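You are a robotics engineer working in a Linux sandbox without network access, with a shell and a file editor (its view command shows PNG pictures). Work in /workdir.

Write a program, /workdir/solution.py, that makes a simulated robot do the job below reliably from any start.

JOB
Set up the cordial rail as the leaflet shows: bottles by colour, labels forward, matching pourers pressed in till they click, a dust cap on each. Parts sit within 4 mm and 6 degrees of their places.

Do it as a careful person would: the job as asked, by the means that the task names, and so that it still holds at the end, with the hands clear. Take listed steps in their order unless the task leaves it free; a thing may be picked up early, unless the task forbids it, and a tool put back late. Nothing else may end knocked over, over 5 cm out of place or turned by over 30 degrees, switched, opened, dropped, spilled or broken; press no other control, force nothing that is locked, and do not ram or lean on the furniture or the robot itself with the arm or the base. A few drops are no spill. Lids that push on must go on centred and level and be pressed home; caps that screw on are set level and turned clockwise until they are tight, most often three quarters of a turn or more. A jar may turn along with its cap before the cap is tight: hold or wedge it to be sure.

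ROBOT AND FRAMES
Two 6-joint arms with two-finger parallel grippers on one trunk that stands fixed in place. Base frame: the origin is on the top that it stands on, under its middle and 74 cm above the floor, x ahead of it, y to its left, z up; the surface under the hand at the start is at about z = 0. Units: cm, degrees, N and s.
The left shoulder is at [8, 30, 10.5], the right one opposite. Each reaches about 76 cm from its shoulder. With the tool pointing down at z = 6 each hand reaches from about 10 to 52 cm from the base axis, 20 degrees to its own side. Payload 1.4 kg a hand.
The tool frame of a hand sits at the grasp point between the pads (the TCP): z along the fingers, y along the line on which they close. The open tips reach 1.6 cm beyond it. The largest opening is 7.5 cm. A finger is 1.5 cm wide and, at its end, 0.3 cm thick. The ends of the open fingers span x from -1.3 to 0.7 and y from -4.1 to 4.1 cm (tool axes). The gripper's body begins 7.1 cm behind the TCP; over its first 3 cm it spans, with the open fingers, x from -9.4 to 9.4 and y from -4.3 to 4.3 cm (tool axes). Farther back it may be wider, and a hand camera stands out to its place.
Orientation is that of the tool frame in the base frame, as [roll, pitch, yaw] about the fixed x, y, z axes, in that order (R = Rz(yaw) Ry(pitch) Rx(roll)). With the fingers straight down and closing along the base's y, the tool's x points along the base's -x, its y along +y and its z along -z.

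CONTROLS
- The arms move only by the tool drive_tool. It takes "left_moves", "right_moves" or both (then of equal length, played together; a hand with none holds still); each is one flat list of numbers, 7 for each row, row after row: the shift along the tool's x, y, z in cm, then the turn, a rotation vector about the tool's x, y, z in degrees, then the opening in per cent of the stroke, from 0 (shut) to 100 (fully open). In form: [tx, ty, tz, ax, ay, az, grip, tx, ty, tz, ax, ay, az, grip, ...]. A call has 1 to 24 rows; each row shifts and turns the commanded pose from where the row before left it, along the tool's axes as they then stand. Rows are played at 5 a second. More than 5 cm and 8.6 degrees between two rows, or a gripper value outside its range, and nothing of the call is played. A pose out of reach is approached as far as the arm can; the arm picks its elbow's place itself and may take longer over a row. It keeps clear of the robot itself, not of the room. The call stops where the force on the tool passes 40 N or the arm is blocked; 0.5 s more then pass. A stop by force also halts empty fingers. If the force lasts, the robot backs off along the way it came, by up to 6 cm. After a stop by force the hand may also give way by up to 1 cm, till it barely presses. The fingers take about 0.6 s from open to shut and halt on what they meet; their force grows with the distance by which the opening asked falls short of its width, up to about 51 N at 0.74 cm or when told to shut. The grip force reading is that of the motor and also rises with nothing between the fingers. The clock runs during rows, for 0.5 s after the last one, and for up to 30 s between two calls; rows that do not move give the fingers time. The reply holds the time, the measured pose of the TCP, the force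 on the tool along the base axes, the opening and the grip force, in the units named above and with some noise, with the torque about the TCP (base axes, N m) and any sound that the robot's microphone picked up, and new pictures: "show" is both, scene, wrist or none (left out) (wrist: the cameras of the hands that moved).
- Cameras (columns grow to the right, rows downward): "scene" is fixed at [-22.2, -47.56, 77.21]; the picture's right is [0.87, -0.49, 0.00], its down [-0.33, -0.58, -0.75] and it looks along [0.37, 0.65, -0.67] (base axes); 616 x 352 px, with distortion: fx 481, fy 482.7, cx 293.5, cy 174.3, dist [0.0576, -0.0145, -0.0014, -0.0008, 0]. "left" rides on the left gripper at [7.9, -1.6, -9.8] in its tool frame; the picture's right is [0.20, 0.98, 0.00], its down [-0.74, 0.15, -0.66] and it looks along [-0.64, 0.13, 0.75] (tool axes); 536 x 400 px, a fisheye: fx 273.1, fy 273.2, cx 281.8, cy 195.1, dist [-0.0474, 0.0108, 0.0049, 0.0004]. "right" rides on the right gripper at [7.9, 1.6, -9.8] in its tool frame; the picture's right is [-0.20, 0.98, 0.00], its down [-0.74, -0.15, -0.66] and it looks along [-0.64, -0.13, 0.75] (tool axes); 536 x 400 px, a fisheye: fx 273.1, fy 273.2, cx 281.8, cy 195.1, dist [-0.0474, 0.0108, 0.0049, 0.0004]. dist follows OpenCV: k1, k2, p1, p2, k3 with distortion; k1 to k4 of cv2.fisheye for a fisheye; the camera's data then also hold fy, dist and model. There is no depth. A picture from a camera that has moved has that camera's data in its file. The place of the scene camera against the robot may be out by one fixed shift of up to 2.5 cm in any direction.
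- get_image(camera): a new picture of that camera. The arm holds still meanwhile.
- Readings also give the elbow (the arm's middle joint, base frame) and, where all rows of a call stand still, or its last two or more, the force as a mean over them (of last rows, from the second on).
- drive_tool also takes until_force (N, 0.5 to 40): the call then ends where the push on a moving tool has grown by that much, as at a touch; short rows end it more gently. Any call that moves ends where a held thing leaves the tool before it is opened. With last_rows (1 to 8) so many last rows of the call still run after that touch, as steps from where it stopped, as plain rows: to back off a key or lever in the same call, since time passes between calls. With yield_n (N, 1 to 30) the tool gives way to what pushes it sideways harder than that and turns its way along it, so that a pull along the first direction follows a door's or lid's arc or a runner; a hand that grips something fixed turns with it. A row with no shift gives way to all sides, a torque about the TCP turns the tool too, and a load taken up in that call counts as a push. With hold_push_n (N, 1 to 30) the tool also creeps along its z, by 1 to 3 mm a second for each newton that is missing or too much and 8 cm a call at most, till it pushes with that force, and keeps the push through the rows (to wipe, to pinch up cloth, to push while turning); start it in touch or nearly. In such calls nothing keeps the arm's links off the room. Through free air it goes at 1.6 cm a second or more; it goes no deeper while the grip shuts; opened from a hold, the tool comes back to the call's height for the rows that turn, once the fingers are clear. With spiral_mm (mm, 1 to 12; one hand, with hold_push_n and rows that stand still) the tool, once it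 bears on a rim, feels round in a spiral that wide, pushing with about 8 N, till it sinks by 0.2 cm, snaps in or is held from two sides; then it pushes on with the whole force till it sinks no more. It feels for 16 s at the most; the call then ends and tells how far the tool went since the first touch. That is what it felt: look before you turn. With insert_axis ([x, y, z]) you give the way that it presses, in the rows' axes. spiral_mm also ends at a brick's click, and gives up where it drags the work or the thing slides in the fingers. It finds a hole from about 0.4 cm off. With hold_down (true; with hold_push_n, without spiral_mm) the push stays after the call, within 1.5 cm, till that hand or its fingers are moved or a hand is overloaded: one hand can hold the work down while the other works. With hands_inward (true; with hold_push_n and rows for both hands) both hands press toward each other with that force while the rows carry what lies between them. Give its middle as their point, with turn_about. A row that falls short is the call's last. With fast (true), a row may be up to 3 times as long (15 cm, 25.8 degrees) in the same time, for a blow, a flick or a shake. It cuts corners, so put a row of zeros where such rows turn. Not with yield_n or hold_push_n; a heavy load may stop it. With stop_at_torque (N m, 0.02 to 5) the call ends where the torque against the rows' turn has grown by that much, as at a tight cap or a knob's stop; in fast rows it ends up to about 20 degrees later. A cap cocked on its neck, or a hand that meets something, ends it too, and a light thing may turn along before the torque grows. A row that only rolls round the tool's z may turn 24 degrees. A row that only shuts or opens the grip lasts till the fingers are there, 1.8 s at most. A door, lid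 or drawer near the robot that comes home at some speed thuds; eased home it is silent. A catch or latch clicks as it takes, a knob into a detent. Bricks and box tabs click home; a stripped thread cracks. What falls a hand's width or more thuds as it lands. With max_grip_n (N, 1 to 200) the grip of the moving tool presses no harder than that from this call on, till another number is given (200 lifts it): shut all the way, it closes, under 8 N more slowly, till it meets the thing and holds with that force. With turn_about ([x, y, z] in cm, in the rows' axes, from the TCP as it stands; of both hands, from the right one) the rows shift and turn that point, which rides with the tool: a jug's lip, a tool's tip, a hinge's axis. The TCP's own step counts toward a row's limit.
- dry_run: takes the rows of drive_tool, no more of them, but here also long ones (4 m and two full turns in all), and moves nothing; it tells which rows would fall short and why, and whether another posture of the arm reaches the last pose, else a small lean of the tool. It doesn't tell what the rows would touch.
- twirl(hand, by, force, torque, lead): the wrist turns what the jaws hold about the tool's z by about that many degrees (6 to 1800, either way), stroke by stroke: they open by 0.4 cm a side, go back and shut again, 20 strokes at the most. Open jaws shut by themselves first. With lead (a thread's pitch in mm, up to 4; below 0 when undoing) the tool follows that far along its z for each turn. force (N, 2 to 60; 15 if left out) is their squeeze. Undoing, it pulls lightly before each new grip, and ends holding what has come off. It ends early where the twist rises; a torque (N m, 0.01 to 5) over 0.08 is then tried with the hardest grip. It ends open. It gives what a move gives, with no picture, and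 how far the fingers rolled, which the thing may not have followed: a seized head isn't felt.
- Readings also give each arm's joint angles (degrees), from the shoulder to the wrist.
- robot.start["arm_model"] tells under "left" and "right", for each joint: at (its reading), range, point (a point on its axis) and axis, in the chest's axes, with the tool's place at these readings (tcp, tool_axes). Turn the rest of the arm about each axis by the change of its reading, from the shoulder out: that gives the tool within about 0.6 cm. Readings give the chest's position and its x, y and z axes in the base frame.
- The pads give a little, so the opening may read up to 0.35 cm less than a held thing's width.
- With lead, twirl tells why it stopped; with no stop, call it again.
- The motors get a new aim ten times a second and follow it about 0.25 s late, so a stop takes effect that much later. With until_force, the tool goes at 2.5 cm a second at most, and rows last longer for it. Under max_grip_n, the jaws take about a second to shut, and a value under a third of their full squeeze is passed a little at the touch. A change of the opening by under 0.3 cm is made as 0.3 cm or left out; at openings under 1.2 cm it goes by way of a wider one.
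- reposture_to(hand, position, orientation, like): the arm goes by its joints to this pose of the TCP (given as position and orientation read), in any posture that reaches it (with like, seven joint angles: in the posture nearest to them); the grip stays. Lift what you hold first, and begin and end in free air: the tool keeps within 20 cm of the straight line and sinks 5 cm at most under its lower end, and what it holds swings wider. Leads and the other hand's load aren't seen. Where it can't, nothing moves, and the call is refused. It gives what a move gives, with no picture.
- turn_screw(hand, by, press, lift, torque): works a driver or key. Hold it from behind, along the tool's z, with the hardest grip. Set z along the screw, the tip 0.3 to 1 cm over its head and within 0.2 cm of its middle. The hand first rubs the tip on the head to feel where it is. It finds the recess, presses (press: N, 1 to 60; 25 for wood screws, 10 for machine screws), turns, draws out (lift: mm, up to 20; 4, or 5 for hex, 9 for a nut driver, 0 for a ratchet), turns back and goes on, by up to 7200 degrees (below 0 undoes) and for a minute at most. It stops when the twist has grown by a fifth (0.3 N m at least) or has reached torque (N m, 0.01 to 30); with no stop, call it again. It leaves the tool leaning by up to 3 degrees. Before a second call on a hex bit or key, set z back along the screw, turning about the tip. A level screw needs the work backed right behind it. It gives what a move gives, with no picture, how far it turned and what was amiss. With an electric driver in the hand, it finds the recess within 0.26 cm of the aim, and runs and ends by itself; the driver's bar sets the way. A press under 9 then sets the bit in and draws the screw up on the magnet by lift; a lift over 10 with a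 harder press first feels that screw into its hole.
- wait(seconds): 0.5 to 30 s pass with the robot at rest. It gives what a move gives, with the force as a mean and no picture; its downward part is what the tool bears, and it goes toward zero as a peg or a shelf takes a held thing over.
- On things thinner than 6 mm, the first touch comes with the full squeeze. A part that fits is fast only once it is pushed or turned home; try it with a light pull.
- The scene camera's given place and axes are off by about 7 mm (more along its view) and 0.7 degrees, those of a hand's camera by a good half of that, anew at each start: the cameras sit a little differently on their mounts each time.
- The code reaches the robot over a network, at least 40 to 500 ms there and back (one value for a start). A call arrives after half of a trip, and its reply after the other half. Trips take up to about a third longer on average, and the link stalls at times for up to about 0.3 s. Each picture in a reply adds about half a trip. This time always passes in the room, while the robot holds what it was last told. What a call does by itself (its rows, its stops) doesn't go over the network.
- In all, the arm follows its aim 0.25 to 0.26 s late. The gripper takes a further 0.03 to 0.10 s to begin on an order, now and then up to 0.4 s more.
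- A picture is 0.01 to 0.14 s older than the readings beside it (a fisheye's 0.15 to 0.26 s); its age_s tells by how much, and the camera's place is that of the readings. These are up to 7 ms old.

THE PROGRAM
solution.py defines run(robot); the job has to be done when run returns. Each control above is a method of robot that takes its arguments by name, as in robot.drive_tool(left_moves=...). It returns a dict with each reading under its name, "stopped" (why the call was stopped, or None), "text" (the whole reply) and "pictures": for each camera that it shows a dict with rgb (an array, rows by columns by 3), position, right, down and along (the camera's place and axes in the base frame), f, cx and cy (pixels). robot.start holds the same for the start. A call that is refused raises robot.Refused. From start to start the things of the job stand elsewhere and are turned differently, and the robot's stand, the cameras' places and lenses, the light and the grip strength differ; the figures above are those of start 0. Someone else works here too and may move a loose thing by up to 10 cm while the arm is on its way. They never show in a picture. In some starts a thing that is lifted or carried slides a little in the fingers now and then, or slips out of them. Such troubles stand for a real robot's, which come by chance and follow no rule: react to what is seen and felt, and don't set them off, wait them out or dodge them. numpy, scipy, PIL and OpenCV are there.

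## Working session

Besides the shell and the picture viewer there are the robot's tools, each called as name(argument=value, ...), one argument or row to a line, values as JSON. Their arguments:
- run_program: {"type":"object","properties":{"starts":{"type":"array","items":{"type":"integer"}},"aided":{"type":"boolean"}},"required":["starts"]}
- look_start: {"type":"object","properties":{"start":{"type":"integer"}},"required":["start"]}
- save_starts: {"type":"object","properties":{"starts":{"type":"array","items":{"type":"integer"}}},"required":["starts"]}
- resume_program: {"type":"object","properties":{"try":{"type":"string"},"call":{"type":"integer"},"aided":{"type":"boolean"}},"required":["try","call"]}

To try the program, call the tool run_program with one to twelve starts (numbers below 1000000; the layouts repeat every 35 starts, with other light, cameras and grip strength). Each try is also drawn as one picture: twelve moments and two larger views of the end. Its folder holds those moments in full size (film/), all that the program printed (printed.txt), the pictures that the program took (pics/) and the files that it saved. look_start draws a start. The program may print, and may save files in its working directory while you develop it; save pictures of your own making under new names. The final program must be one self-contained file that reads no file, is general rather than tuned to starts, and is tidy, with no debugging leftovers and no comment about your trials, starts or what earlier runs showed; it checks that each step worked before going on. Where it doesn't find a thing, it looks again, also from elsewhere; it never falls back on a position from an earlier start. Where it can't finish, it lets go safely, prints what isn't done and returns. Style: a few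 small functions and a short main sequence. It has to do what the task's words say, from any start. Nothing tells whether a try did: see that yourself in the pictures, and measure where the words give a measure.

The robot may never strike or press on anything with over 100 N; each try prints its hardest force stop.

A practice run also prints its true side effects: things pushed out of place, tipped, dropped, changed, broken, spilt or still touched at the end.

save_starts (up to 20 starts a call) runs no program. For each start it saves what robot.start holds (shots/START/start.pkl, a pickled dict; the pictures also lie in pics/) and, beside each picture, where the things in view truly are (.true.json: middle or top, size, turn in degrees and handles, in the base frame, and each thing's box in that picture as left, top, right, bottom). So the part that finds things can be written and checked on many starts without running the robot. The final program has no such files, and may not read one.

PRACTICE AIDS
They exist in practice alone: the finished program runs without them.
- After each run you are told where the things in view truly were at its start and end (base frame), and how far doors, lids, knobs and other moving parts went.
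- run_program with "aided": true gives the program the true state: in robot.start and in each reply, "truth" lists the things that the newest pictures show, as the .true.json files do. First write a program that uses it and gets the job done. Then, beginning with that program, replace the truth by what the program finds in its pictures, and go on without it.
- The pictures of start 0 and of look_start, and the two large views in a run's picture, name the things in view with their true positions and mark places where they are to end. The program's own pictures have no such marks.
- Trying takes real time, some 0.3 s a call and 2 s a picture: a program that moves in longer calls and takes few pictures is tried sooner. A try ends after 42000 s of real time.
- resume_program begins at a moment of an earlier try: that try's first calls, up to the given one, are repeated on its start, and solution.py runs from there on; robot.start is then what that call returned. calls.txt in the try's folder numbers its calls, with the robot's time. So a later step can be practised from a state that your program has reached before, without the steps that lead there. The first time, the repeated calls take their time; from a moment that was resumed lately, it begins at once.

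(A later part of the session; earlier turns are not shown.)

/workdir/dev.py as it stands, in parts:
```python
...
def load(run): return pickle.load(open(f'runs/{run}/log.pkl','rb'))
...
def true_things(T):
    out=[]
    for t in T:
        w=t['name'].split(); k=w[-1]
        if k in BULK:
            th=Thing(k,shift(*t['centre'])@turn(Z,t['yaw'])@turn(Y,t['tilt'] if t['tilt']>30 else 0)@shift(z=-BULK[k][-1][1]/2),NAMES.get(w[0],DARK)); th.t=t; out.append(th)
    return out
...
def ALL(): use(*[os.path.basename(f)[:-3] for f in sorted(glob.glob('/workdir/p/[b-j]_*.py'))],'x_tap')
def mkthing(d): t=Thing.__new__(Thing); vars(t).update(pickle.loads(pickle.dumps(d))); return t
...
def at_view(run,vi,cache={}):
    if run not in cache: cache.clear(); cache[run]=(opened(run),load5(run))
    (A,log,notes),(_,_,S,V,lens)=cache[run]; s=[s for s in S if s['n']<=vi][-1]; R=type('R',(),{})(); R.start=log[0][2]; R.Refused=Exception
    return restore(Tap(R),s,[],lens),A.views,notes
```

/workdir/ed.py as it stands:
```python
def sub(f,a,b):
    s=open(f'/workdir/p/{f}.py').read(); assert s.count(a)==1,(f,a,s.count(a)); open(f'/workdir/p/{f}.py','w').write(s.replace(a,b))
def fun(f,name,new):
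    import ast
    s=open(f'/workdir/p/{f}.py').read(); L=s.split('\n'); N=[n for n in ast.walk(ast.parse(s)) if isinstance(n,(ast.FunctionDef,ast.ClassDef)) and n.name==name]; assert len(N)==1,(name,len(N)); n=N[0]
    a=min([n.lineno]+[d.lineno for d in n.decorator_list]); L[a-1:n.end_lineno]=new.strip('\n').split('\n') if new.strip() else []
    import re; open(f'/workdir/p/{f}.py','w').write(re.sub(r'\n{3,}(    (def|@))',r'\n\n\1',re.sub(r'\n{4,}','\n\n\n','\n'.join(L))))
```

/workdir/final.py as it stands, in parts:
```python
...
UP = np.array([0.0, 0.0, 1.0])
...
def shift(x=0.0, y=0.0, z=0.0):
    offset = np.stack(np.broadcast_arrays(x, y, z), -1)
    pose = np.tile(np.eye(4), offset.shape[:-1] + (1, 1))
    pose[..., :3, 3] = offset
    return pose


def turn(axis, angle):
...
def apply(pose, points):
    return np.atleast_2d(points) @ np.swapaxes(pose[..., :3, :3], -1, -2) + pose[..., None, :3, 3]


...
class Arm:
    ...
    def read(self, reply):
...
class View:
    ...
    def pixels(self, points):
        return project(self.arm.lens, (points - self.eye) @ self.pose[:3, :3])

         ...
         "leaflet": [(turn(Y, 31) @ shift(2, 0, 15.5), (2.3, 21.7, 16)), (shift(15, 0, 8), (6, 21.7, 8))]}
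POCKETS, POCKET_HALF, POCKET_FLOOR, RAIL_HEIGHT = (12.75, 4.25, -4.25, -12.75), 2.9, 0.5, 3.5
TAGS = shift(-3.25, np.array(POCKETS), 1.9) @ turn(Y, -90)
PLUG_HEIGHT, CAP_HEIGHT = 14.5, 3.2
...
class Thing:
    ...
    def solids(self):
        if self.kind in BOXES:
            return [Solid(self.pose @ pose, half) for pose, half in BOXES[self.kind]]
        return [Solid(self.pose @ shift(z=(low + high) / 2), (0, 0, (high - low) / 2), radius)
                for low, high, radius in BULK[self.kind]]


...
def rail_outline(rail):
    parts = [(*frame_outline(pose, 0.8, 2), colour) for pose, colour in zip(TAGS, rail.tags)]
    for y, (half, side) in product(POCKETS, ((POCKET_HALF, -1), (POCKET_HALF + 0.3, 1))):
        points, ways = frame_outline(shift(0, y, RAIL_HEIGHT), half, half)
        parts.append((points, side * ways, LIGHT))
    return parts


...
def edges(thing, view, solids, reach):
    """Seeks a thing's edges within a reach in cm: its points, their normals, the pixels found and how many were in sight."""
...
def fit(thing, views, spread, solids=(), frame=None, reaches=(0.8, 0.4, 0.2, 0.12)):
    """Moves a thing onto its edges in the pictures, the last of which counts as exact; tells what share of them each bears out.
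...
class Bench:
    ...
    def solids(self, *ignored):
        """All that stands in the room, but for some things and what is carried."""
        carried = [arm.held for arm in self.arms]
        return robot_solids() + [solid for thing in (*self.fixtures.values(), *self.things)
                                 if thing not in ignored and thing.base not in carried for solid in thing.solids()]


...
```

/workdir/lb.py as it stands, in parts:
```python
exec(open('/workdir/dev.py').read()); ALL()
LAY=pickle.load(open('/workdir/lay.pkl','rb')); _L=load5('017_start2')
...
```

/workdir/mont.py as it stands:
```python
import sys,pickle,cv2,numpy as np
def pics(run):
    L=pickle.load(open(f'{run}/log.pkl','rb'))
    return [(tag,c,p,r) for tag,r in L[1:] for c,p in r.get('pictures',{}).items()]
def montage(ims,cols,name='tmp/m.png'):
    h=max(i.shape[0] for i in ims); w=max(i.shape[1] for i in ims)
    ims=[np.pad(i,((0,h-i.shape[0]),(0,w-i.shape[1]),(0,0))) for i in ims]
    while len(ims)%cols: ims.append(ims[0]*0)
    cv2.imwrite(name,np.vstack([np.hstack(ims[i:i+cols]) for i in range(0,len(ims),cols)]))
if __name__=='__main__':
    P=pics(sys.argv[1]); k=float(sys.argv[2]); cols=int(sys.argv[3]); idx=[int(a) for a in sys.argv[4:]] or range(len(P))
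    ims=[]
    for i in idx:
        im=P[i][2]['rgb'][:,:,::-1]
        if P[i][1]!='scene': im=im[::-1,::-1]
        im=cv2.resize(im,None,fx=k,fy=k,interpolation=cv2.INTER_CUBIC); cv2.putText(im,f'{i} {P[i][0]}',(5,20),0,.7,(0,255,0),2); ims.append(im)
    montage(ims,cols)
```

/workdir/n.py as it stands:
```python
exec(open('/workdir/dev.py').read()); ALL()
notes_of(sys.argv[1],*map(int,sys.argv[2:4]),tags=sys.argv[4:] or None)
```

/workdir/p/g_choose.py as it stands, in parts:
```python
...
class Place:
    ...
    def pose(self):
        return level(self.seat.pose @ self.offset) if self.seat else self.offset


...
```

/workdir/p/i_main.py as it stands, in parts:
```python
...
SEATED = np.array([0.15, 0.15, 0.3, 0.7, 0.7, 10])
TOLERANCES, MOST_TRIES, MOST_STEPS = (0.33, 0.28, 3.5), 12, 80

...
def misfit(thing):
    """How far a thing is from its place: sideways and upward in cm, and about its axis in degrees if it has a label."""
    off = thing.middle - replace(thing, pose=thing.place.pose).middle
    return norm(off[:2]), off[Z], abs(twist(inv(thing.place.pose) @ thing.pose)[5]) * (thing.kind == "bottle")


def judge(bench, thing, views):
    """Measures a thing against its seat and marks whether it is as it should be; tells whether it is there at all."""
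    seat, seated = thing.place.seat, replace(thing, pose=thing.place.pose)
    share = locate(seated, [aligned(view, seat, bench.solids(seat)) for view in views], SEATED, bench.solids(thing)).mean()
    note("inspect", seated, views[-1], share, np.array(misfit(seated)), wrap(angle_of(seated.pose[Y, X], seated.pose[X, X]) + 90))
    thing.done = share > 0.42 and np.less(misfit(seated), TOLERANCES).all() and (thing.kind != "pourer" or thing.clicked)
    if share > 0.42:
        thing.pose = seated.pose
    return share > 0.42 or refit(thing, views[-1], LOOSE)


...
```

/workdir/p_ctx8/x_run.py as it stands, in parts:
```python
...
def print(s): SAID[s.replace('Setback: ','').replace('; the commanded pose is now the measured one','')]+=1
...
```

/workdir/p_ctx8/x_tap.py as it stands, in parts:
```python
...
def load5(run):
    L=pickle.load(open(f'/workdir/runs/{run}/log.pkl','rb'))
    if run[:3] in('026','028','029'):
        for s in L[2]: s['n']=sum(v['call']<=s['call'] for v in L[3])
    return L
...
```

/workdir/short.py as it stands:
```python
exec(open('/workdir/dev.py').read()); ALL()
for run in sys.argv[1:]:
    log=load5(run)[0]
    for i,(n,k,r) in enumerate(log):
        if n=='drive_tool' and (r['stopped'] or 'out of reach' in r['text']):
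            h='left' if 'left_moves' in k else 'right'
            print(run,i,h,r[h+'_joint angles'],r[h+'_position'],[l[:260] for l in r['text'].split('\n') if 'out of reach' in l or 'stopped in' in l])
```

run_program(
  starts=[110,101,126,255,208,215,276,270,244],
  aided=true,
)

```text
start 110: the program ran to its end; ended at 662 s after 245 calls; force stops 0; side effects: none; picture: runs/036_start110/film.png
truly, at the start (base frame, cm): cherry cordial bottle middle [79.7, 22.5, 8.3], turned -27.0 degrees; black dust cap middle [20.3, 3.9, 0.9], turned -45.0 degrees; lemon cordial bottle middle [58.3, 31.7, 8.3], turned 61.0 degrees; black dust cap middle [14.7, -3.2, 3.4], turned -91.0 degrees; mint cordial bottle middle [66.5, 51.9, 8.3], turned -138.0 degrees; black dust cap middle [22.5, 14.0, 2.6], turned 74.0 degrees; violet cordial bottle middle [61.8, 41.4, 8.3], turned -122.0 degrees; black dust cap middle [4.1, -6.8, 0.9], turned -45.0 degrees; red pourer middle [24.1, -2.3, 1.5], turned 138.0 degrees; yellow pourer middle [31.6, -5.7, 1.5], turned 84.0 degrees; green pourer middle [17.5, -11.1, 4.8], turned -135.0 degrees; purple pourer middle [30.9, -15.5, 1.5], turned 44.0 degrees; pourer holder middle [17.9, -7.2, 1.5], turned -135.0 degrees; leaflet middle [59.5, -1.5, 13.3], turned -138.0 degrees
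truly, at the end (base frame, cm): cherry cordial bottle middle [79.7, 22.5, 8.3], turned -27.0 degrees; black dust cap middle [20.3, 3.9, 0.9], turned -45.0 degrees; lemon cordial bottle middle [58.3, 31.7, 8.3], turned 61.0 degrees; black dust cap middle [14.7, -3.2, 3.4], turned -91.0 degrees; mint cordial bottle middle [66.5, 51.9, 8.3], turned -138.0 degrees; black dust cap middle [22.5, 14.0, 2.6], turned 74.0 degrees; violet cordial bottle middle [61.8, 41.4, 8.3], turned -122.0 degrees; black dust cap middle [4.1, -6.8, 0.9], turned -45.0 degrees; red pourer middle [24.1, -2.3, 1.5], turned 138.0 degrees; yellow pourer middle [31.6, -5.7, 1.5], turned 84.0 degrees; green pourer middle [17.5, -11.1, 4.8], turned -135.0 degrees; purple pourer middle [30.9, -15.5, 1.5], turned 44.0 degrees; black seal middle [-26.9, -55.2, 0.4], turned -135.0 degrees; pourer holder middle [17.9, -7.2, 1.5], turned -135.0 degrees
the right arm finds no free way x14 | Not done: the bottle of the red cordial, the pourer of the red cordial, the cap of the red cordial, the bottle of the yellow cordial, the pourer of the yellow cordial, the cap of the yellow cordial, the bottle of the green cordial, the pourer of the green cordial, the cap of the green cordial, the bottle of the purple cordial, the pourer of the purple cordial, the cap of the purple cordial

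start 101: the program ran to its end; ended at 4342 s after 1978 calls; force stops 0; side effects: none; picture: runs/036_start101/film.png
truly, at the start (base frame, cm): cherry cordial bottle middle [24.3, 60.1, 8.3], turned 130.0 degrees; black dust cap middle [33.0, 7.8, 2.6], turned 8.0 degrees; lemon cordial bottle middle [12.4, 50.3, 8.3], turned -70.0 degrees; black dust cap middle [20.5, -14.0, 3.4], turned -90.0 degrees; mint cordial bottle middle [4.5, 59.4, 8.3], turned 113.0 degrees; black dust cap middle [17.4, -6.3, 3.4], turned 178.0 degrees; violet cordial bottle middle [31.5, 48.9, 8.3], turned -50.0 degrees; black dust cap middle [7.7, -17.9, 2.6], turned -145.0 degrees; red pourer middle [26.5, -8.0, 4.8], turned -90.0 degrees; yellow pourer middle [30.5, -1.3, 1.5], turned 50.0 degrees; green pourer middle [26.9, -21.3, 1.5], turned -162.0 degrees; purple pourer middle [38.3, -10.8, 1.5], turned -47.0 degrees; leaflet middle [49.6, 26.0, 13.3], turned -87.0 degrees; pourer holder middle [24.0, -11.0, 1.5], turned -90.0 degrees
truly, at the end (base frame, cm): cherry cordial bottle middle [26.1, 32.8, 8.8], turned -89.0 degrees; black dust cap middle [26.1, 15.9, 20.8], turned 100.0 degrees; lemon cordial bottle middle [26.2, 24.3, 8.8], turned -93.0 degrees; black dust cap middle [26.2, 24.3, 20.8], turned -59.0 degrees; mint cordial bottle middle [26.1, 15.8, 8.8], turned -90.0 degrees; black dust cap middle [26.1, 32.9, 20.8], turned -89.0 degrees; violet cordial bottle middle [26.0, 7.3, 8.8], turned -91.0 degrees; black dust cap middle [25.9, 7.2, 20.8], turned -131.0 degrees; red pourer middle [26.1, 32.8, 18.8], turned -16.0 degrees; yellow pourer middle [26.2, 24.3, 18.8], turned -118.0 degrees; green pourer middle [26.1, 15.8, 18.8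], turned 152.0 degrees; purple pourer middle [26.0, 7.3, 18.8], turned -140.0 degrees
stopped in row 6 (left hand): the held thing left the tool | the right arm fell short x2 | While freeing the hands: the right arm fell short x6 | the yellow bottle is not where it was x4 | no hand can get at the yellow bottle x4 | the cap is not where it was x2 | the left arm fell short x3 | While freeing the hands: the left arm fell short | Not done: the bottle of the yellow cordial

start 126: the program ran to its end; ended at 3637 s after 1707 calls; force stops 0; side effects: none; picture: runs/036_start126/film.png
truly, at the start (base frame, cm): cherry cordial bottle middle [68.0, 40.9, 8.3], turned 38.0 degrees; black dust cap middle [19.0, -5.7, 3.4], turned -88.0 degrees; lemon cordial bottle middle [49.7, 42.5, 8.3], turned 72.0 degrees; black dust cap middle [11.5, -13.2, 2.6], turned 5.0 degrees; mint cordial bottle middle [66.1, 51.1, 8.3], turned 89.0 degrees; black dust cap middle [18.7, 1.6, 3.4], turned 58.0 degrees; violet cordial bottle middle [60.0, 26.4, 8.3], turned 4.0 degrees; black dust cap middle [6.0, 8.1, 2.6], turned -14.0 degrees; red pourer middle [27.8, -2.6, 1.5], turned 120.0 degrees; yellow pourer middle [33.5, -15.1, 1.5], turned 5.0 degrees; green pourer middle [17.0, -14.7, 1.5], turned 125.0 degrees; purple pourer middle [26.9, -21.7, 1.5], turned -13.0 degrees; pourer holder middle [19.8, -7.1, 1.5], turned -135.0 degrees; leaflet middle [67.9, 0.7, 13.3], turned -129.0 degrees
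truly, at the end (base frame, cm): cherry cordial bottle middle [51.8, 22.4, 8.8], turned -134.0 degrees; black dust cap middle [34.3, 4.5, 20.8], turned -14.0 degrees; lemon cordial bottle middle [46.0, 16.3, 8.8], turned -134.0 degrees; black dust cap middle [51.7, 22.3, 20.8], turned 81.0 degrees; mint cordial bottle middle [40.4, 10.5, 8.8], turned -135.0 degrees; black dust cap middle [46.0, 16.3, 20.8], turned 124.0 degrees; violet cordial bottle middle [34.4, 4.5, 8.8], turned -134.0 degrees; black dust cap middle [40.4, 10.5, 20.8], turned 122.0 degrees; red pourer middle [51.8, 22.4, 18.8], turned -91.0 degrees; yellow pourer middle [46.0, 16.3, 18.8], turned -156.0 degrees; green pourer middle [40.4, 10.5, 18.8], turned 146.0 degrees; purple pourer middle [34.4, 4.5, 18.8], turned -123.0 degrees
stopped in row 9 (left hand): the held thing left the tool | stopped in row 10 (left hand): the held thing left the tool | The rail is set up.

start 255: the program ran to its end; ended at 2573 s after 1335 calls; force stops 0; side effects: none; picture: runs/036_start255/film.png
truly, at the start (base frame, cm): cherry cordial bottle middle [47.0, 12.6, 8.3], turned -49.0 degrees; black dust cap middle [32.1, -55.6, 3.4], turned 82.0 degrees; lemon cordial bottle middle [25.0, -10.2, 8.3], turned 99.0 degrees; black dust cap middle [15.7, -65.6, 2.6], turned 37.0 degrees; mint cordial bottle middle [32.3, 10.5, 8.3], turned 59.0 degrees; black dust cap middle [24.7, -45.0, 2.6], turned 58.0 degrees; violet cordial bottle middle [45.2, -4.8, 8.3], turned -109.0 degrees; black dust cap middle [21.3, -65.1, 2.6], turned 119.0 degrees; red pourer middle [36.5, -53.0, 4.8], turned -90.0 degrees; yellow pourer middle [47.9, -55.9, 1.5], turned 71.0 degrees; green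 pourer middle [36.7, -65.3, 1.5], turned -18.0 degrees; purple pourer middle [47.1, -61.8, 1.5], turned 59.0 degrees; pourer holder middle [34.0, -56.0, 1.5], turned -90.0 degrees; scrap tray middle [35.0, 71.0, 1.3], turned -90.0 degrees
truly, at the end (base frame, cm): cherry cordial bottle middle [36.2, -12.3, 8.8], turned -89.0 degrees; black dust cap middle [36.2, -12.3, 20.8], turned 138.0 degrees; lemon cordial bottle middle [36.0, -20.7, 8.8], turned -89.0 degrees; black dust cap middle [36.0, -37.6, 20.8], turned 114.0 degrees; mint cordial bottle middle [36.0, -29.4, 8.8], turned -90.0 degrees; black dust cap middle [35.9, -20.6, 20.8], turned 165.0 degrees; violet cordial bottle middle [36.0, -37.6, 8.8], turned -89.0 degrees; black dust cap middle [35.9, -29.4, 20.8], turned -141.0 degrees; red pourer middle [36.2, -12.3, 18.8], turned -19.0 degrees; yellow pourer middle [36.0, -20.7, 18.8], turned -168.0 degrees; green pourer middle [36.0, -29.4, 18.8], turned -146.0 degrees; purple pourer middle [36.0, -37.6, 18.8], turned 19.0 degrees
the purple pourer cannot be set down as it is held | The rail is set up.

start 208: the program ran to its end; ended at 6954 s after 2799 calls; force stops 0; side effects: none; picture: runs/036_start208/film.png
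truly, at the start (base frame, cm): cherry cordial bottle middle [17.7, 5.2, 8.3], turned 23.0 degrees; black dust cap middle [5.6, -49.3, 3.4], turned -79.0 degrees; lemon cordial bottle middle [-13.2, -8.0, 8.3], turned -153.0 degrees; black dust cap middle [0.7, -68.6, 2.6], turned -34.0 degrees; mint cordial bottle middle [-3.8, 9.8, 8.3], turned -60.0 degrees; black dust cap middle [-0.3, -49.4, 3.4], turned -73.0 degrees; violet cordial bottle middle [20.9, -4.7, 8.3], turned -156.0 degrees; black dust cap middle [4.0, -55.7, 3.4], turned -2.0 degrees; red pourer middle [11.5, -48.2, 4.8], turned -79.0 degrees; yellow pourer middle [24.4, -49.1, 1.5], turned -180.0 degrees; green pourer middle [12.6, -54.1, 4.8], turned -79.0 degrees; purple pourer middle [18.3, -67.5, 1.5], turned -61.0 degrees; leaflet middle [42.5, -16.1, 13.3], turned -91.0 degrees; pourer holder middle [9.6, -51.6, 1.5], turned -79.0 degrees
truly, at the end (base frame, cm): cherry cordial bottle middle [16.0, -12.3, 8.8], turned -92.0 degrees; black dust cap middle [5.7, -49.3, 3.4], turned -79.0 degrees; lemon cordial bottle middle [16.2, -21.0, 8.8], turned -90.0 degrees; mint cordial bottle middle [16.0, -29.2, 8.8], turned -89.0 degrees; black dust cap middle [16.1, -12.4, 20.9], turned 170.0 degrees; violet cordial bottle middle [16.2, -37.5, 8.8], turned -90.0 degrees; black dust cap middle [16.0, -29.1, 20.8], turned -83.0 degrees; red pourer middle [16.0, -12.3, 18.8], turned 17.0 degrees; yellow pourer middle [52.1, 37.8, 0.7], turned 172.0 degrees; green pourer middle [16.0, -29.2, 18.8], turned -132.0 degrees; purple pourer middle [16.2, -37.5, 18.8], turned 83.0 degrees
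the purple bottle cannot be looked at x2 | the left hand is held up | the purple pourer cannot be set down as it is held x3 | the green pourer is no longer where it was | stopped in row 24 (left hand): the held thing left the tool | the yellow pourer had to be searched for x3 | the yellow pourer is not between the fingers x7 | the yellow pourer is not where it was x2 | the yellow pourer is no longer where it was x7 | the cap had to be searched for | stopped in row 10 (right hand): the held thing left the tool | the cap cannot be set down as it is held x2 | Not done: the pourer of the yellow cordial, the cap of the yellow cordial, the cap of the purple cordial

start 215: the program ran to its end; ended at 3439 s after 1692 calls; force stops 0; side effects: none; picture: runs/036_start215/film.png
truly, at the start (base frame, cm): cherry cordial bottle middle [79.7, 22.5, 8.3], turned -27.0 degrees; black dust cap middle [20.3, 3.9, 0.9], turned -45.0 degrees; lemon cordial bottle middle [58.3, 31.7, 8.3], turned 61.0 degrees; black dust cap middle [14.7, -3.2, 3.4], turned -91.0 degrees; mint cordial bottle middle [66.5, 51.9, 8.3], turned -138.0 degrees; black dust cap middle [22.5, 14.0, 2.6], turned 74.0 degrees; violet cordial bottle middle [61.8, 41.4, 8.3], turned -122.0 degrees; black dust cap middle [4.1, -6.8, 0.9], turned -45.0 degrees; red pourer middle [24.1, -2.3, 1.5], turned 138.0 degrees; yellow pourer middle [31.6, -5.7, 1.5], turned 84.0 degrees; green pourer middle [17.5, -11.1, 4.8], turned -135.0 degrees; purple pourer middle [30.9, -15.5, 1.5], turned 44.0 degrees; pourer holder middle [17.9, -7.2, 1.5], turned -135.0 degrees; leaflet middle [59.5, -1.5, 13.3], turned -138.0 degrees
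truly, at the end (base frame, cm): cherry cordial bottle middle [52.0, 22.3, 8.8], turned -136.0 degrees; black dust cap middle [40.3, 10.7, 20.8], turned 124.0 degrees; lemon cordial bottle middle [46.2, 16.4, 8.8], turned -134.0 degrees; black dust cap middle [34.3, 4.5, 20.9], turned -91.0 degrees; mint cordial bottle middle [40.3, 10.6, 8.8], turned -134.0 degrees; black dust cap middle [46.2, 16.4, 20.8], turned 32.0 degrees; violet cordial bottle middle [34.4, 4.4, 8.8], turned -134.0 degrees; black dust cap middle [51.9, 22.4, 20.9], turned 111.0 degrees; red pourer middle [52.0, 22.3, 18.8], turned -113.0 degrees; yellow pourer middle [46.2, 16.4, 18.8], turned -55.0 degrees; green pourer middle [40.3, 10.6, 18.8], turned -98.0 degrees; purple pourer middle [34.4, 4.4, 18.8], turned -116.0 degrees
stopped in row 8 (left hand): the held thing left the tool | the yellow pourer cannot be set down as it is held | the cap is no longer where it was | stopped in row 24 (right hand): the held thing left the tool | The rail is set up.

start 276: the program ran to its end; ended at 3197 s after 1560 calls; force stops 0; side effects: none; picture: runs/036_start276/film.png
truly, at the start (base frame, cm): cherry cordial bottle middle [24.3, 60.1, 8.3], turned 130.0 degrees; black dust cap middle [33.0, 7.8, 2.6], turned 8.0 degrees; lemon cordial bottle middle [12.4, 50.3, 8.3], turned -70.0 degrees; black dust cap middle [20.5, -14.0, 3.4], turned -90.0 degrees; mint cordial bottle middle [4.5, 59.4, 8.3], turned 113.0 degrees; black dust cap middle [17.4, -6.3, 3.4], turned 178.0 degrees; violet cordial bottle middle [31.5, 48.9, 8.3], turned -50.0 degrees; black dust cap middle [7.7, -17.9, 2.6], turned -145.0 degrees; red pourer middle [26.5, -8.0, 4.8], turned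 -90.0 degrees; yellow pourer middle [30.5, -1.3, 1.5], turned 50.0 degrees; green pourer middle [26.9, -21.3, 1.5], turned -162.0 degrees; purple pourer middle [38.3, -10.8, 1.5], turned -47.0 degrees; leaflet middle [49.6, 26.0, 13.3], turned -87.0 degrees; pourer holder middle [24.0, -11.0, 1.5], turned -90.0 degrees
truly, at the end (base frame, cm): cherry cordial bottle middle [26.2, 32.6, 8.8], turned -92.0 degrees; black dust cap middle [26.1, 15.9, 20.8], turned 84.0 degrees; lemon cordial bottle middle [26.0, 24.4, 8.8], turned -90.0 degrees; black dust cap middle [26.0, 24.4, 20.8], turned -44.0 degrees; mint cordial bottle middle [26.1, 16.0, 8.8], turned -91.0 degrees; black dust cap middle [26.1, 32.7, 20.8], turned -74.0 degrees; violet cordial bottle middle [26.0, 7.3, 8.8], turned -91.0 degrees; black dust cap middle [25.9, 7.4, 20.8], turned -74.0 degrees; red pourer middle [26.2, 32.6, 18.8], turned -23.0 degrees; yellow pourer middle [26.0, 24.4, 18.8], turned -126.0 degrees; green pourer middle [26.1, 16.0, 18.8], turned 154.0 degrees; purple pourer middle [26.0, 7.3, 18.8], turned -132.0 degrees
no hand can get at the red bottle x10 | the left arm fell short | The rail is set up.

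start 270: the program ran to its end; ended at 3241 s after 1468 calls; force stops 0; side effects: none; picture: runs/036_start270/film.png
truly, at the start (base frame, cm): cherry cordial bottle middle [50.0, 22.2, 8.3], turned 30.0 degrees; black dust cap middle [29.7, -44.7, 3.4], turned 144.0 degrees; lemon cordial bottle middle [21.9, 17.5, 8.3], turned -62.0 degrees; black dust cap middle [15.0, -46.0, 2.6], turned -163.0 degrees; mint cordial bottle middle [38.2, 22.1, 8.3], turned -14.0 degrees; black dust cap middle [26.2, -40.9, 3.4], turned 147.0 degrees; violet cordial bottle middle [44.5, 4.4, 8.3], turned -33.0 degrees; black dust cap middle [20.0, -47.2, 2.6], turned 87.0 degrees; red pourer middle [34.8, -36.9, 1.5], turned 164.0 degrees; yellow pourer middle [47.0, -40.9, 1.4], turned -14.0 degrees; green pourer middle [35.2, -55.4, 1.5], turned -23.0 degrees; purple pourer middle [40.6, -54.8, 1.5], turned 155.0 degrees; pourer holder middle [34.0, -46.0, 1.5], turned -90.0 degrees; leaflet middle [59.8, -8.8, 13.3], turned -91.0 degrees
truly, at the end (base frame, cm): cherry cordial bottle middle [36.2, -2.6, 8.8], turned -90.0 degrees; black dust cap middle [36.0, -19.1, 20.8], turned -138.0 degrees; lemon cordial bottle middle [36.1, -10.6, 8.8], turned -91.0 degrees; black dust cap middle [36.2, -2.6, 20.8], turned -27.0 degrees; mint cordial bottle middle [36.0, -19.1, 8.8], turned -88.0 degrees; black dust cap middle [36.1, -27.9, 20.9], turned -121.0 degrees; violet cordial bottle middle [36.2, -27.8, 8.8], turned -91.0 degrees; black dust cap middle [36.0, -10.7, 20.9], turned -101.0 degrees; red pourer middle [36.2, -2.6, 18.8], turned 160.0 degrees; yellow pourer middle [36.1, -10.6, 18.8], turned -129.0 degrees; green pourer middle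 [36.0, -19.1, 18.8], turned 177.0 degrees; purple pourer middle [36.2, -27.8, 18.8], turned 159.0 degrees
The rail is set up.

start 244: the program ran to its end; ended at 3102 s after 1435 calls; force stops 0; side effects: none; picture: runs/036_start244/film.png
truly, at the start (base frame, cm): cherry cordial bottle middle [31.0, 52.2, 8.3], turned -178.0 degrees; black dust cap middle [22.3, -7.7, 3.4], turned 141.0 degrees; lemon cordial bottle middle [21.0, 38.0, 8.3], turned 39.0 degrees; black dust cap middle [29.7, -23.8, 2.6], turned -65.0 degrees; mint cordial bottle middle [14.8, 51.5, 8.3], turned -58.0 degrees; black dust cap middle [20.5, -3.2, 3.4], turned -112.0 degrees; violet cordial bottle middle [37.3, 36.2, 8.3], turned -56.0 degrees; black dust cap middle [24.3, -23.8, 2.6], turned 12.0 degrees; red pourer middle [30.2, -1.8, 1.4], turned -130.0 degrees; yellow pourer middle [35.9, -9.3, 4.8], turned -112.0 degrees; green pourer middle [30.3, -18.7, 1.5], turned 165.0 degrees; purple pourer middle [37.8, -17.2, 1.5], turned -125.0 degrees; leaflet middle [59.2, 17.8, 13.3], turned -95.0 degrees; pourer holder middle [27.3, -9.1, 1.5], turned -112.0 degrees
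truly, at the end (base frame, cm): cherry cordial bottle middle [36.0, 27.5, 8.8], turned -92.0 degrees; black dust cap middle [36.2, 19.1, 20.8], turned 143.0 degrees; lemon cordial bottle middle [36.2, 19.1, 8.8], turned -91.0 degrees; black dust cap middle [36.1, 2.3, 20.8], turned -45.0 degrees; mint cordial bottle middle [36.1, 10.6, 8.8], turned -91.0 degrees; violet cordial bottle middle [36.1, 2.2, 8.8], turned -90.0 degrees; black dust cap middle [36.1, 10.6, 20.8], turned -2.0 degrees; yellow pourer middle [36.2, 19.1, 18.8], turned -102.0 degrees; green pourer middle [36.1, 10.6, 18.8], turned -109.0 degrees; purple pourer middle [36.1, 2.2, 18.8], turned -117.0 degrees
The rail is set up.
```

```bash
cd /workdir && export OMP_NUM_THREADS=1 && python3 n.py 036_start101 0 9999 inspect setback move | grep -i "yellow bottle\|setback" | cut -c1-190 | head -44; python3 n.py 036_start276 0 9999 inspect setback move | grep -i "red bottle\|setback" | cut -c1-190 | grep -v "move red bottle inf\|no hand"
```

```text
78 move yellow bottle 2.42 left h8.8/s0/a0.0/b0 30 True
150 inspect yellow bottle v48 0.79 [0.3  0.03 0.37] -89.60 | true [26.2, 24.4, 8.8] t0 y-89 err [ 0.16 -0.46  0.15] tilt 1.0
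255 setback  stopped in row 6 (left hand): the held thing left the tool; the commanded pose is now the measured one
701 inspect yellow bottle v177 0.70 [0.35 0.02 0.  ] -89.85 | true [26.2, 24.4, 8.8] t0 y-89 err [-0.06 -0.4  -0.35] tilt 0.8
713 inspect yellow bottle v179 0.68 [ 0.36 -0.07  0.17] -89.76 | true [26.2, 24.4, 8.8] t0 y-89 err [-0.47 -0.55 -0.49] tilt 0.9
713 move yellow bottle 16.13 right h15.3/s0/a0.0/b0 60 True
769 setback  the right arm fell short
775 move yellow bottle 24.16 right h15.3/s0/a0.0/b0 50 True
782 setback  the yellow bottle is not where it was
785 move yellow bottle 28.05 right h15.3/s0/a0.0/b0 50 True
789 setback  the yellow bottle is not where it was
792 move yellow bottle 31.44 right h15.3/s0/a0.0/b0 60 True
796 setback  the yellow bottle is not where it was
799 move yellow bottle 35.41 right h15.3/s0/a0.0/b0 60 True
803 setback  the yellow bottle is not where it was
806 move yellow bottle 39.10 right h15.3/s0/a0.0/b0 50 True
874 inspect yellow bottle v206 0.74 [0.3  0.01 0.44] -89.47 | true [26.2, 24.4, 8.8] t0 y-89 err [-0.14 -0.28 -0.05] tilt 1.4
886 inspect yellow bottle v208 0.72 [0.35 0.04 0.67] -89.38 | true [26.2, 24.4, 8.8] t0 y-89 err [ 0.01 -0.41 -0.17] tilt 1.2
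886 move yellow bottle 15.72 left h15.3/s0/a0.0/b0 40 True
938 inspect yellow bottle v219 0.72 [0.23 0.03 3.07] -92.80 | true [26.1, 24.2, 8.8] t0 y-93 err [ 0.3  -0.29 -0.17] tilt 1.0
950 inspect yellow bottle v221 0.79 [ 0.17 -0.    2.7 ] -92.44 | true [26.1, 24.2, 8.8] t0 y-93 err [ 0.15  0.07 -0.14] tilt 1.1
986 inspect yellow bottle v226 0.78 [0.23 0.02 2.93] -92.91 | true [26.2, 24.3, 8.8] t0 y-93 err [-0.15  0.02 -0.14] tilt 1.1
1427 inspect yellow bottle v324 0.65 [ 0.38 -0.15  3.82] -94.03 | true [26.2, 24.3, 8.8] t0 y-93 err [-0.29 -0.49 -0.7 ] tilt 0.6
1440 inspect yellow bottle v326 0.60 [0.32 0.31 3.25] -93.45 | true [26.2, 24.3, 8.8] t0 y-93 err [-0.08 -0.41 -0.14] tilt 1.4
1440 move yellow bottle inf left h8.8/s0/a0.0/b0 -130 True
1440 setback  no hand can get at the yellow bottle
1442 move yellow bottle inf left h8.8/s0/a0.0/b0 -130 True
1442 setback  no hand can get at the yellow bottle
1444 move yellow bottle inf left h8.8/s0/a0.0/b0 -130 True
1444 setback  no hand can get at the yellow bottle
1446 move yellow bottle inf left h8.8/s0/a0.0/b0 -130 True
1446 setback  no hand can get at the yellow bottle
1484 inspect yellow bottle v331 0.77 [0.28 0.07 3.03] -92.91 | true [26.2, 24.3, 8.8] t0 y-93 err [-0.06  0.13 -0.17] tilt 1.0
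1640 setback  the cap is not where it was
1679 setback  the left arm fell short
1705 setback  the left arm fell short
1727 setback  the right arm fell short
1747 setback  the cap is not where it was
1781 setback  the left arm fell short
1944 inspect yellow bottle v428 0.72 [ 0.39 -0.1   3.04] -93.12 | true [26.2, 24.3, 8.8] t0 y-93 err [-0.41 -0.36 -0.03] tilt 1.1
1956 inspect yellow bottle v430 0.62 [ 0.35 -0.22  2.99] -93.08 | true [26.2, 24.3, 8.8] t0 y-93 err [-0.59 -0.47 -0.28] tilt 1.1
311 move red bottle 6.88 left h8.8/s0/a0.0/b0 40 True
382 inspect red bottle v102 0.75 [ 0.25  0.15 59.17] -30.85 | true [26.2, 32.6, 8.8] t0 y-30 err [-0.6   0.25 -0.05] tilt 0.7
390 inspect red bottle v104 0.78 [ 0.25  0.12 59.21] -30.81 | true [26.2, 32.6, 8.8] t0 y-30 err [-0.53  0.22 -0.02] tilt 0.7
390 move red bottle 6.92 left h15.3/s0/a0.0/b0 30 True
444 inspect red bottle v118 0.74 [ 0.25 -0.04  0.71] -90.25 | true [26.2, 32.6, 8.8] t0 y-91 err [-0.18  0.13 -0.17] tilt 1.2
521 inspect red bottle v137 0.85 [0.26 0.03 1.81] -91.32 | true [26.2, 32.6, 8.8] t0 y-92 err [-0.16  0.01 -0.14] tilt 0.8
1031 inspect red bottle v244 0.83 [0.36 0.03 1.45] -91.14 | true [26.2, 32.6, 8.8] t0 y-92 err [ 0.18 -0.46  0.02] tilt 0.8
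1038 inspect red bottle v246 0.80 [0.35 0.04 1.06] -90.69 | true [26.2, 32.6, 8.8] t0 y-92 err [ 0.03 -0.32  0.02] tilt 1.0
1091 inspect red bottle v251 0.84 [0.23 0.06 2.08] -91.64 | true [26.2, 32.6, 8.8] t0 y-92 err [ 0.04 -0.25  0.25] tilt 1.4
1368 setback  the left arm fell short
1527 inspect red bottle v340 0.81 [0.23 0.04 1.42] -91.30 | true [26.2, 32.6, 8.8] t0 y-92 err [ 0.04 -0.44 -0.03] tilt 0.9
```

```bash
cd /workdir && export OMP_NUM_THREADS=1 && python3 - <<'E'
import pickle,sys,collections,glob,numpy as np
C=collections.defaultdict(collections.Counter); P=dict(cherry=12.6,lemon=4.2,mint=-4.2,violet=-12.6)
for f in sorted(glob.glob('runs/0[23]*/log.pkl')):
    if f[5:8]<'024': continue
    log=pickle.load(open(f,'rb'))[0]; S=set()
    for n,_,r in log:
        if n=='get_image':
            for t in r.get('truth',[]):
                if t['name'].endswith('cordial bottle') and t['centre'][2]==8.8 and abs(t['yaw']+90)<8 and t['tilt']==0: S.add((t['name'].split()[0],*t['centre'][:2]))
    for n,x,y in S: C['x'][round((x-1+2.5)%5-2.5,1)]+=1; C[n][round((y-P[n]+2.5)%5-2.5,1)]+=1
for k,v in C.items(): print(k,sorted(v.items()))
E
```

```text
x [(-0.8, 1), (-0.7, 1), (-0.2, 9), (-0.1, 47), (0.0, 70), (0.1, 120), (0.2, 114), (0.3, 1)]
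violet [(-0.2, 24), (-0.1, 28), (-0.0, 16), (0.1, 13), (0.2, 5)]
cherry [(-0.2, 10), (-0.1, 9), (0.0, 21), (0.1, 26), (0.2, 16)]
lemon [(-0.2, 9), (-0.1, 15), (0.0, 17), (0.1, 37), (0.2, 18)]
mint [(-0.4, 1), (-0.2, 16), (-0.1, 25), (0.0, 21), (0.1, 25), (0.2, 11)]
```

```bash
cd /workdir && export OMP_NUM_THREADS=1 && python3 - <<'E'
exec(open('/workdir/dev.py').read()); ALL()
POCKETS=(12.6,4.2,-4.2,-12.6); POCKET_HALF=2.8; TAGS=shift(-3.15, np.array(POCKETS), 1.9) @ turn(Y, -90)
D=collections.defaultdict(list)
for run in ('036_start244','036_start270','036_start126','030_start28','030_start24'):
    notes=load5(run)[1]
    for n in [n for n in notes if n[1] in('refit','seat') and n[2]['kind']=='rail'][::2][:14]:
        B,AV,_=at_view(run,n[3]); v=AV[n[3]]; r=mkthing(n[2]); S=B.solids(B.fixtures['rail'])+[s for t in true_things(v.truth) for s in t.solids()]
        sh=fit(r,[v],(1,1,1,.3,.3,1),S); pts,nr,px,_=edges(r,v,S,.2)
        for p,m,q in zip(pts,nr,px):
            y=p[1]-min(POCKETS,key=lambda c:abs(c-p[1]))
            if p[2]<3.4: k,d=('tag_y',np.array([0,np.sign(y),0])) if abs(y)>1.9 else (('tag_top' if p[2]>2 else 'tag_bot'),UP)
            elif abs(p[0])>2.7: k,d=f'x{p[0]:.1f}',np.array([np.sign(p[0]),0,0])
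            else: k,d=f'y{abs(y):.1f}',np.array([0,np.sign(y),0])
            a,b=v.pixels(apply(r.pose,[p,p+d*.1])); g=(b-a)@m*10
            if abs(g)>6:
                D[k].append((q-a)@m/g)
                if k[0]=='y' and abs(p[1])>9: D['pitch'].append((q-a)@m/g*d[1]*np.sign(p[1]))
        D['z'].append(r.pose[2,3]); D['share'].append(sh[0])
for k,v in sorted(D.items()): print(k,len(v),np.percentile(v,[25,50,75]))
E
```

```text
Traceback (most recent call last):
  File "<stdin>", line 3, in <module>
NameError: name 'collections' is not defined. Did you forget to import 'collections'?
```

```bash
cd /workdir && export OMP_NUM_THREADS=1 && cat > raildim.py <<'E'
exec(open('/workdir/dev.py').read()); ALL(); import collections
POCKETS=(12.6,4.2,-4.2,-12.6); POCKET_HALF=2.8; TAGS=shift(-3.15, np.array(POCKETS), 1.9) @ turn(Y, -90)
D=collections.defaultdict(list)
for run in ('036_start244','036_start270','036_start126','030_start28','030_start24'):
    notes=load5(run)[1]
    for n in [n for n in notes if n[1] in('refit','seat') and n[2]['kind']=='rail'][::2][:14]:
        B,AV,_=at_view(run,n[3]); v=AV[n[3]]; r=mkthing(n[2]); S=B.solids(B.fixtures['rail'])+[s for t in true_things(v.truth) for s in t.solids()]
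        sh=fit(r,[v],(1,1,1,.3,.3,1),S); pts,nr,px,_=edges(r,v,S,.2)
        for p,m,q in zip(pts,nr,px):
            y=p[1]-min(POCKETS,key=lambda c:abs(c-p[1]))
            if p[2]<3.4: k,d=('tag_y',np.array([0,np.sign(y),0])) if abs(y)>1.9 else (('tag_top' if p[2]>2 else 'tag_bot'),UP)
            elif abs(p[0])>2.7: k,d=f'x{p[0]:.1f}',np.array([np.sign(p[0]),0,0])
            else: k,d=f'y{abs(y):.1f}',np.array([0,np.sign(y),0])
            a,b=v.pixels(apply(r.pose,[p,p+d*.1])); g=(b-a)@m*10
            if abs(g)>6:
                D[k].append((q-a)@m/g)
                if k[0]=='y' and abs(p[1])>9: D['pitch'].append((q-a)@m/g*d[1]*np.sign(p[1]))
        D['z'].append(r.pose[2,3]); D['share'].append(sh[0])
for k,v in sorted(D.items()): print(k,len(v),np.percentile(v,[25,50,75]))
E
python3 raildim.py
```

```text
pitch 767 [-0.07 -0.04 -0.  ]
share 68 [0.49 0.69 0.75]
tag_bot 151 [-0.02  0.01  0.12]
tag_top 269 [-0.07  0.    0.01]
tag_y 422 [-0.01  0.    0.03]
x-2.8 570 [-0.04 -0.02  0.  ]
x-3.1 579 [-0.03 -0.02 -0.  ]
x2.8 340 [-0.    0.01  0.02]
x3.1 255 [-0.01  0.01  0.03]
y2.8 902 [0.   0.03 0.05]
y3.1 899 [0.04 0.07 0.1 ]
z 68 [0.09 0.21 0.3 ]
```

```bash
cd /workdir && export OMP_NUM_THREADS=1 && python3 - <<'E'
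from ed import *
sub('d_see','(12.75, 4.25, -4.25, -12.75), 2.9,','(12.6, 4.2, -4.2, -12.6), 2.8,')
sub('d_see','TAGS = shift(-3.25,','TAGS = shift(-3.15,')
sub('d_see','POCKET_HALF + 0.3,','POCKET_HALF + 0.33,')
sub('i_main','TOLERANCES, MOST_TRIES, MOST_STEPS = (0.33, 0.28, 3.5), 12, 80','''TOLERANCES = {"bottle": (0.45, 0.6, 3.5), "pourer": (0.4, 0.4, 1), "cap": (0.4, 0.28, 1)}
MOST_TRIES, MOST_STEPS = 12, 80''')
sub('i_main','''    thing.done = share > 0.42 and np.less(misfit(seated), TOLERANCES).all() and''','''    tolerances = np.multiply(TOLERANCES[thing.kind], 1.4 if thing.done else 1)
    thing.done = share > 0.42 and np.less(misfit(seated), tolerances).all() and''')
E
python3 n.py 036_start101 745 812 | grep -v "lag\|state" | cut -c1-170; python3 short.py 036_start101 036_start276 030_start26 | cut -c1-260 | head -30
```

```text
746 refit rail v185 0.50 0.0
746 seat rail v184 
746 slid yellow bottle v185 [0.84 0.8 ] | true [26.3, 24.5, 8.8] t2 y-89 err [-0.06 -0.15 -0.22] tilt 1.9
746 side yellow bottle v184 [0.84 0.8 ] 2.70 | true [26.3, 24.5, 8.8] t2 y-89 err [ 0.34 -0.38  0.37] tilt 1.9
746 held yellow bottle v185 [0.84 0.8 ] 2.70 | true [26.3, 24.5, 8.8] t2 y-89 err [-0.06 -0.15 -0.22] tilt 1.9
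757 refit rail v187 0.50 0.0
757 seat rail v186 
757 side yellow bottle v186 [0.61 0.81] 2.70 | true [26.1, 24.4, 8.8] t0 y-88 err [ 0.32 -0.35  0.49] tilt 0.3
757 held yellow bottle v187 [0.61 0.81] 2.70 | true [26.1, 24.4, 8.8] t0 y-88 err [-0.11 -0.07 -0.13] tilt 0.3
768 refit yellow bottle v188 0.20 0.030421868 | true [26.1, 24.4, 8.8] t0 y-89 err [-0.69  0.45  1.42] tilt 7.3
769 setback  the right arm fell short
775 move yellow bottle 24.16 right h15.3/s0/a0.0/b0 50 True
782 refit yellow bottle v189 0.31 0.5086381 | true [26.1, 24.4, 8.8] t0 y-89 err [-0.05  0.32  0.64] tilt 6.8
782 setback  the yellow bottle is not where it was
785 move yellow bottle 28.05 right h15.3/s0/a0.0/b0 50 True
789 refit yellow bottle v190 0.29 0.508915 | true [26.1, 24.4, 8.8] t0 y-89 err [-0.36  0.58  0.57] tilt 10.1
789 setback  the yellow bottle is not where it was
792 move yellow bottle 31.44 right h15.3/s0/a0.0/b0 60 True
796 refit yellow bottle v191 0.25 0.4045069 | true [26.1, 24.4, 8.8] t0 y-89 err [ 0.05 -0.1   0.66] tilt 5.2
796 setback  the yellow bottle is not where it was
799 move yellow bottle 35.41 right h15.3/s0/a0.0/b0 60 True
803 refit yellow bottle v192 0.27 0.31420085 | true [26.1, 24.4, 8.8] t0 y-89 err [0.28 0.12 0.78] tilt 9.4
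803 setback  the yellow bottle is not where it was
806 move yellow bottle 39.10 right h15.3/s0/a0.0/b0 50 True
810 refit yellow bottle v193 0.57 0.5806607 | true [26.1, 24.4, 8.8] t0 y-89 err [-0.1   0.36  0.29] tilt 7.9
036_start101 255 left [-80.0, -13.8, 0.0, 104.3, 61.2, 119.4, 45.0] [5.6, 59.11, 19.82] ['stopped in row 6 (left hand): the held thing left the tool; the commanded pose is now the measured one']
036_start101 769 right [81.6, 35.4, 0.0, 64.7, 28.8, 138.5, 28.1] [25.04, 23.35, 18.02] ['right hand out of reach, approached as far as the arm can: row 4 (row 4: the arm would meet the other arm; short by 0.7 cm and 0.0 degrees)']
036_start101 770 right [81.7, 35.4, 0.0, 64.7, 28.9, 138.6, 28.1] [25.05, 23.33, 18.01] ['right hand out of reach, approached as far as the arm can: row 1 (row 1: the arm would meet the other arm; short by 0.8 cm and 1.0 degrees)']
036_start101 771 right [81.7, 35.4, 0.0, 64.7, 28.9, 138.6, 28.1] [25.05, 23.33, 18.01] ['right hand out of reach, approached as far as the arm can: row 1 (row 1: the arm would meet the other arm; short by 1.0 cm and 2.0 degrees)']
036_start101 772 right [81.7, 35.4, 0.0, 64.7, 28.9, 138.6, 28.1] [25.05, 23.33, 18.01] ['right hand out of reach, approached as far as the arm can: row 1 (row 1: the arm would meet the other arm; short by 0.9 cm and 1.0 degrees)']
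036_start101 773 right [81.7, 35.4, 0.0, 64.7, 28.9, 138.6, 28.1] [25.05, 23.33, 18.01] ['right hand out of reach, approached as far as the arm can: row 1 (row 1: the arm would meet the other arm; short by 0.8 cm and 1.0 degrees)']
036_start101 774 right [81.7, 35.4, 0.0, 64.7, 28.9, 138.6, 28.1] [25.05, 23.33, 18.01] ['right hand out of reach, approached as far as the arm can: row 1 (row 1: the arm would meet the other arm; short by 0.9 cm and 2.0 degrees)']
036_start101 775 right [81.7, 35.4, 0.0, 64.7, 28.9, 138.6, 28.1] [25.05, 23.33, 18.01] ['right hand out of reach, approached as far as the arm can: row 1 (row 1: the arm would meet the other arm; short by 0.9 cm and 2.0 degrees)']
036_start101 1679 left [85.1, 19.7, 0.0, 104.3, 17.5, 85.3, -3.5] [8.83, -16.03, 5.16] ["left hand out of reach, approached as far as the arm can: row 1 (row 1: the arm would meet the robot's body; short by 0.4 cm and 0.0 degrees)"]
036_start101 1705 left [84.6, 14.7, 0.0, 117.5, -1.1, 83.6, -3.7] [8.78, -16.02, 5.0] ["left hand out of reach, approached as far as the arm can: row 1 (row 1: the arm would meet the robot's body; short by 0.3 cm and 0.0 degrees)"]
036_start101 1706 left [84.6, 14.7, 0.0, 117.5, -1.1, 83.6, -3.7] [8.78, -16.02, 5.0] ["left hand out of reach, approached as far as the arm can: row 1 (row 1: the arm would meet the robot's body; short by 1.7 cm and 2.0 degrees)"]
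036_start101 1727 right [81.3, -10.4, 0.0, 128.6, 74.5, 92.6, -12.5] [9.52, -18.16, 7.75] ["right hand out of reach, approached as far as the arm can: row 6 (row 6: the arm would meet the robot's body; short by 0.6 cm and 0.0 degrees)"]
036_start101 1781 left [84.1, 20.2, 0.0, 103.3, 17.9, 82.0, -7.2] [9.02, -16.26, 5.27] ["left hand out of reach, approached as far as the arm can: row 1 (row 1: the arm would meet the robot's body; short by 0.3 cm and 0.0 degrees)"]
036_start276 1368 left [82.8, 12.9, 0.0, 126.8, -17.9, 75.1, -7.6] [8.13, -16.16, 5.29] ["left hand out of reach, approached as far as the arm can: row 1 (row 1: the arm would meet the robot's body; short by 0.3 cm and 0.0 degrees)"]
030_start26 471 left [58.0, 17.4, 0.0, 83.9, 72.9, 123.3, 92.9] [30.64, 0.96, 13.24] ['left hand out of reach, approached as far as the arm can: row 8 (row 8: the arm would meet the other arm; short by 0.5 cm and 0.0 degrees)']
030_start26 472 left [58.0, 17.4, 0.0, 83.9, 73.0, 123.3, 92.9] [30.62, 0.99, 13.23] ['left hand out of reach, approached as far as the arm can: row 1 (row 1: the arm would meet the other arm; short by 1.1 cm and 1.0 degrees)']
030_start26 1316 left [68.6, -15.8, 0.0, 140.5, 26.6, 42.6, -62.2] [6.86, 1.47, 6.98] ["left hand out of reach, approached as far as the arm can: row 1 (row 1: the arm would meet the robot's body; short by 0.3 cm and 0.0 degrees)"]
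```

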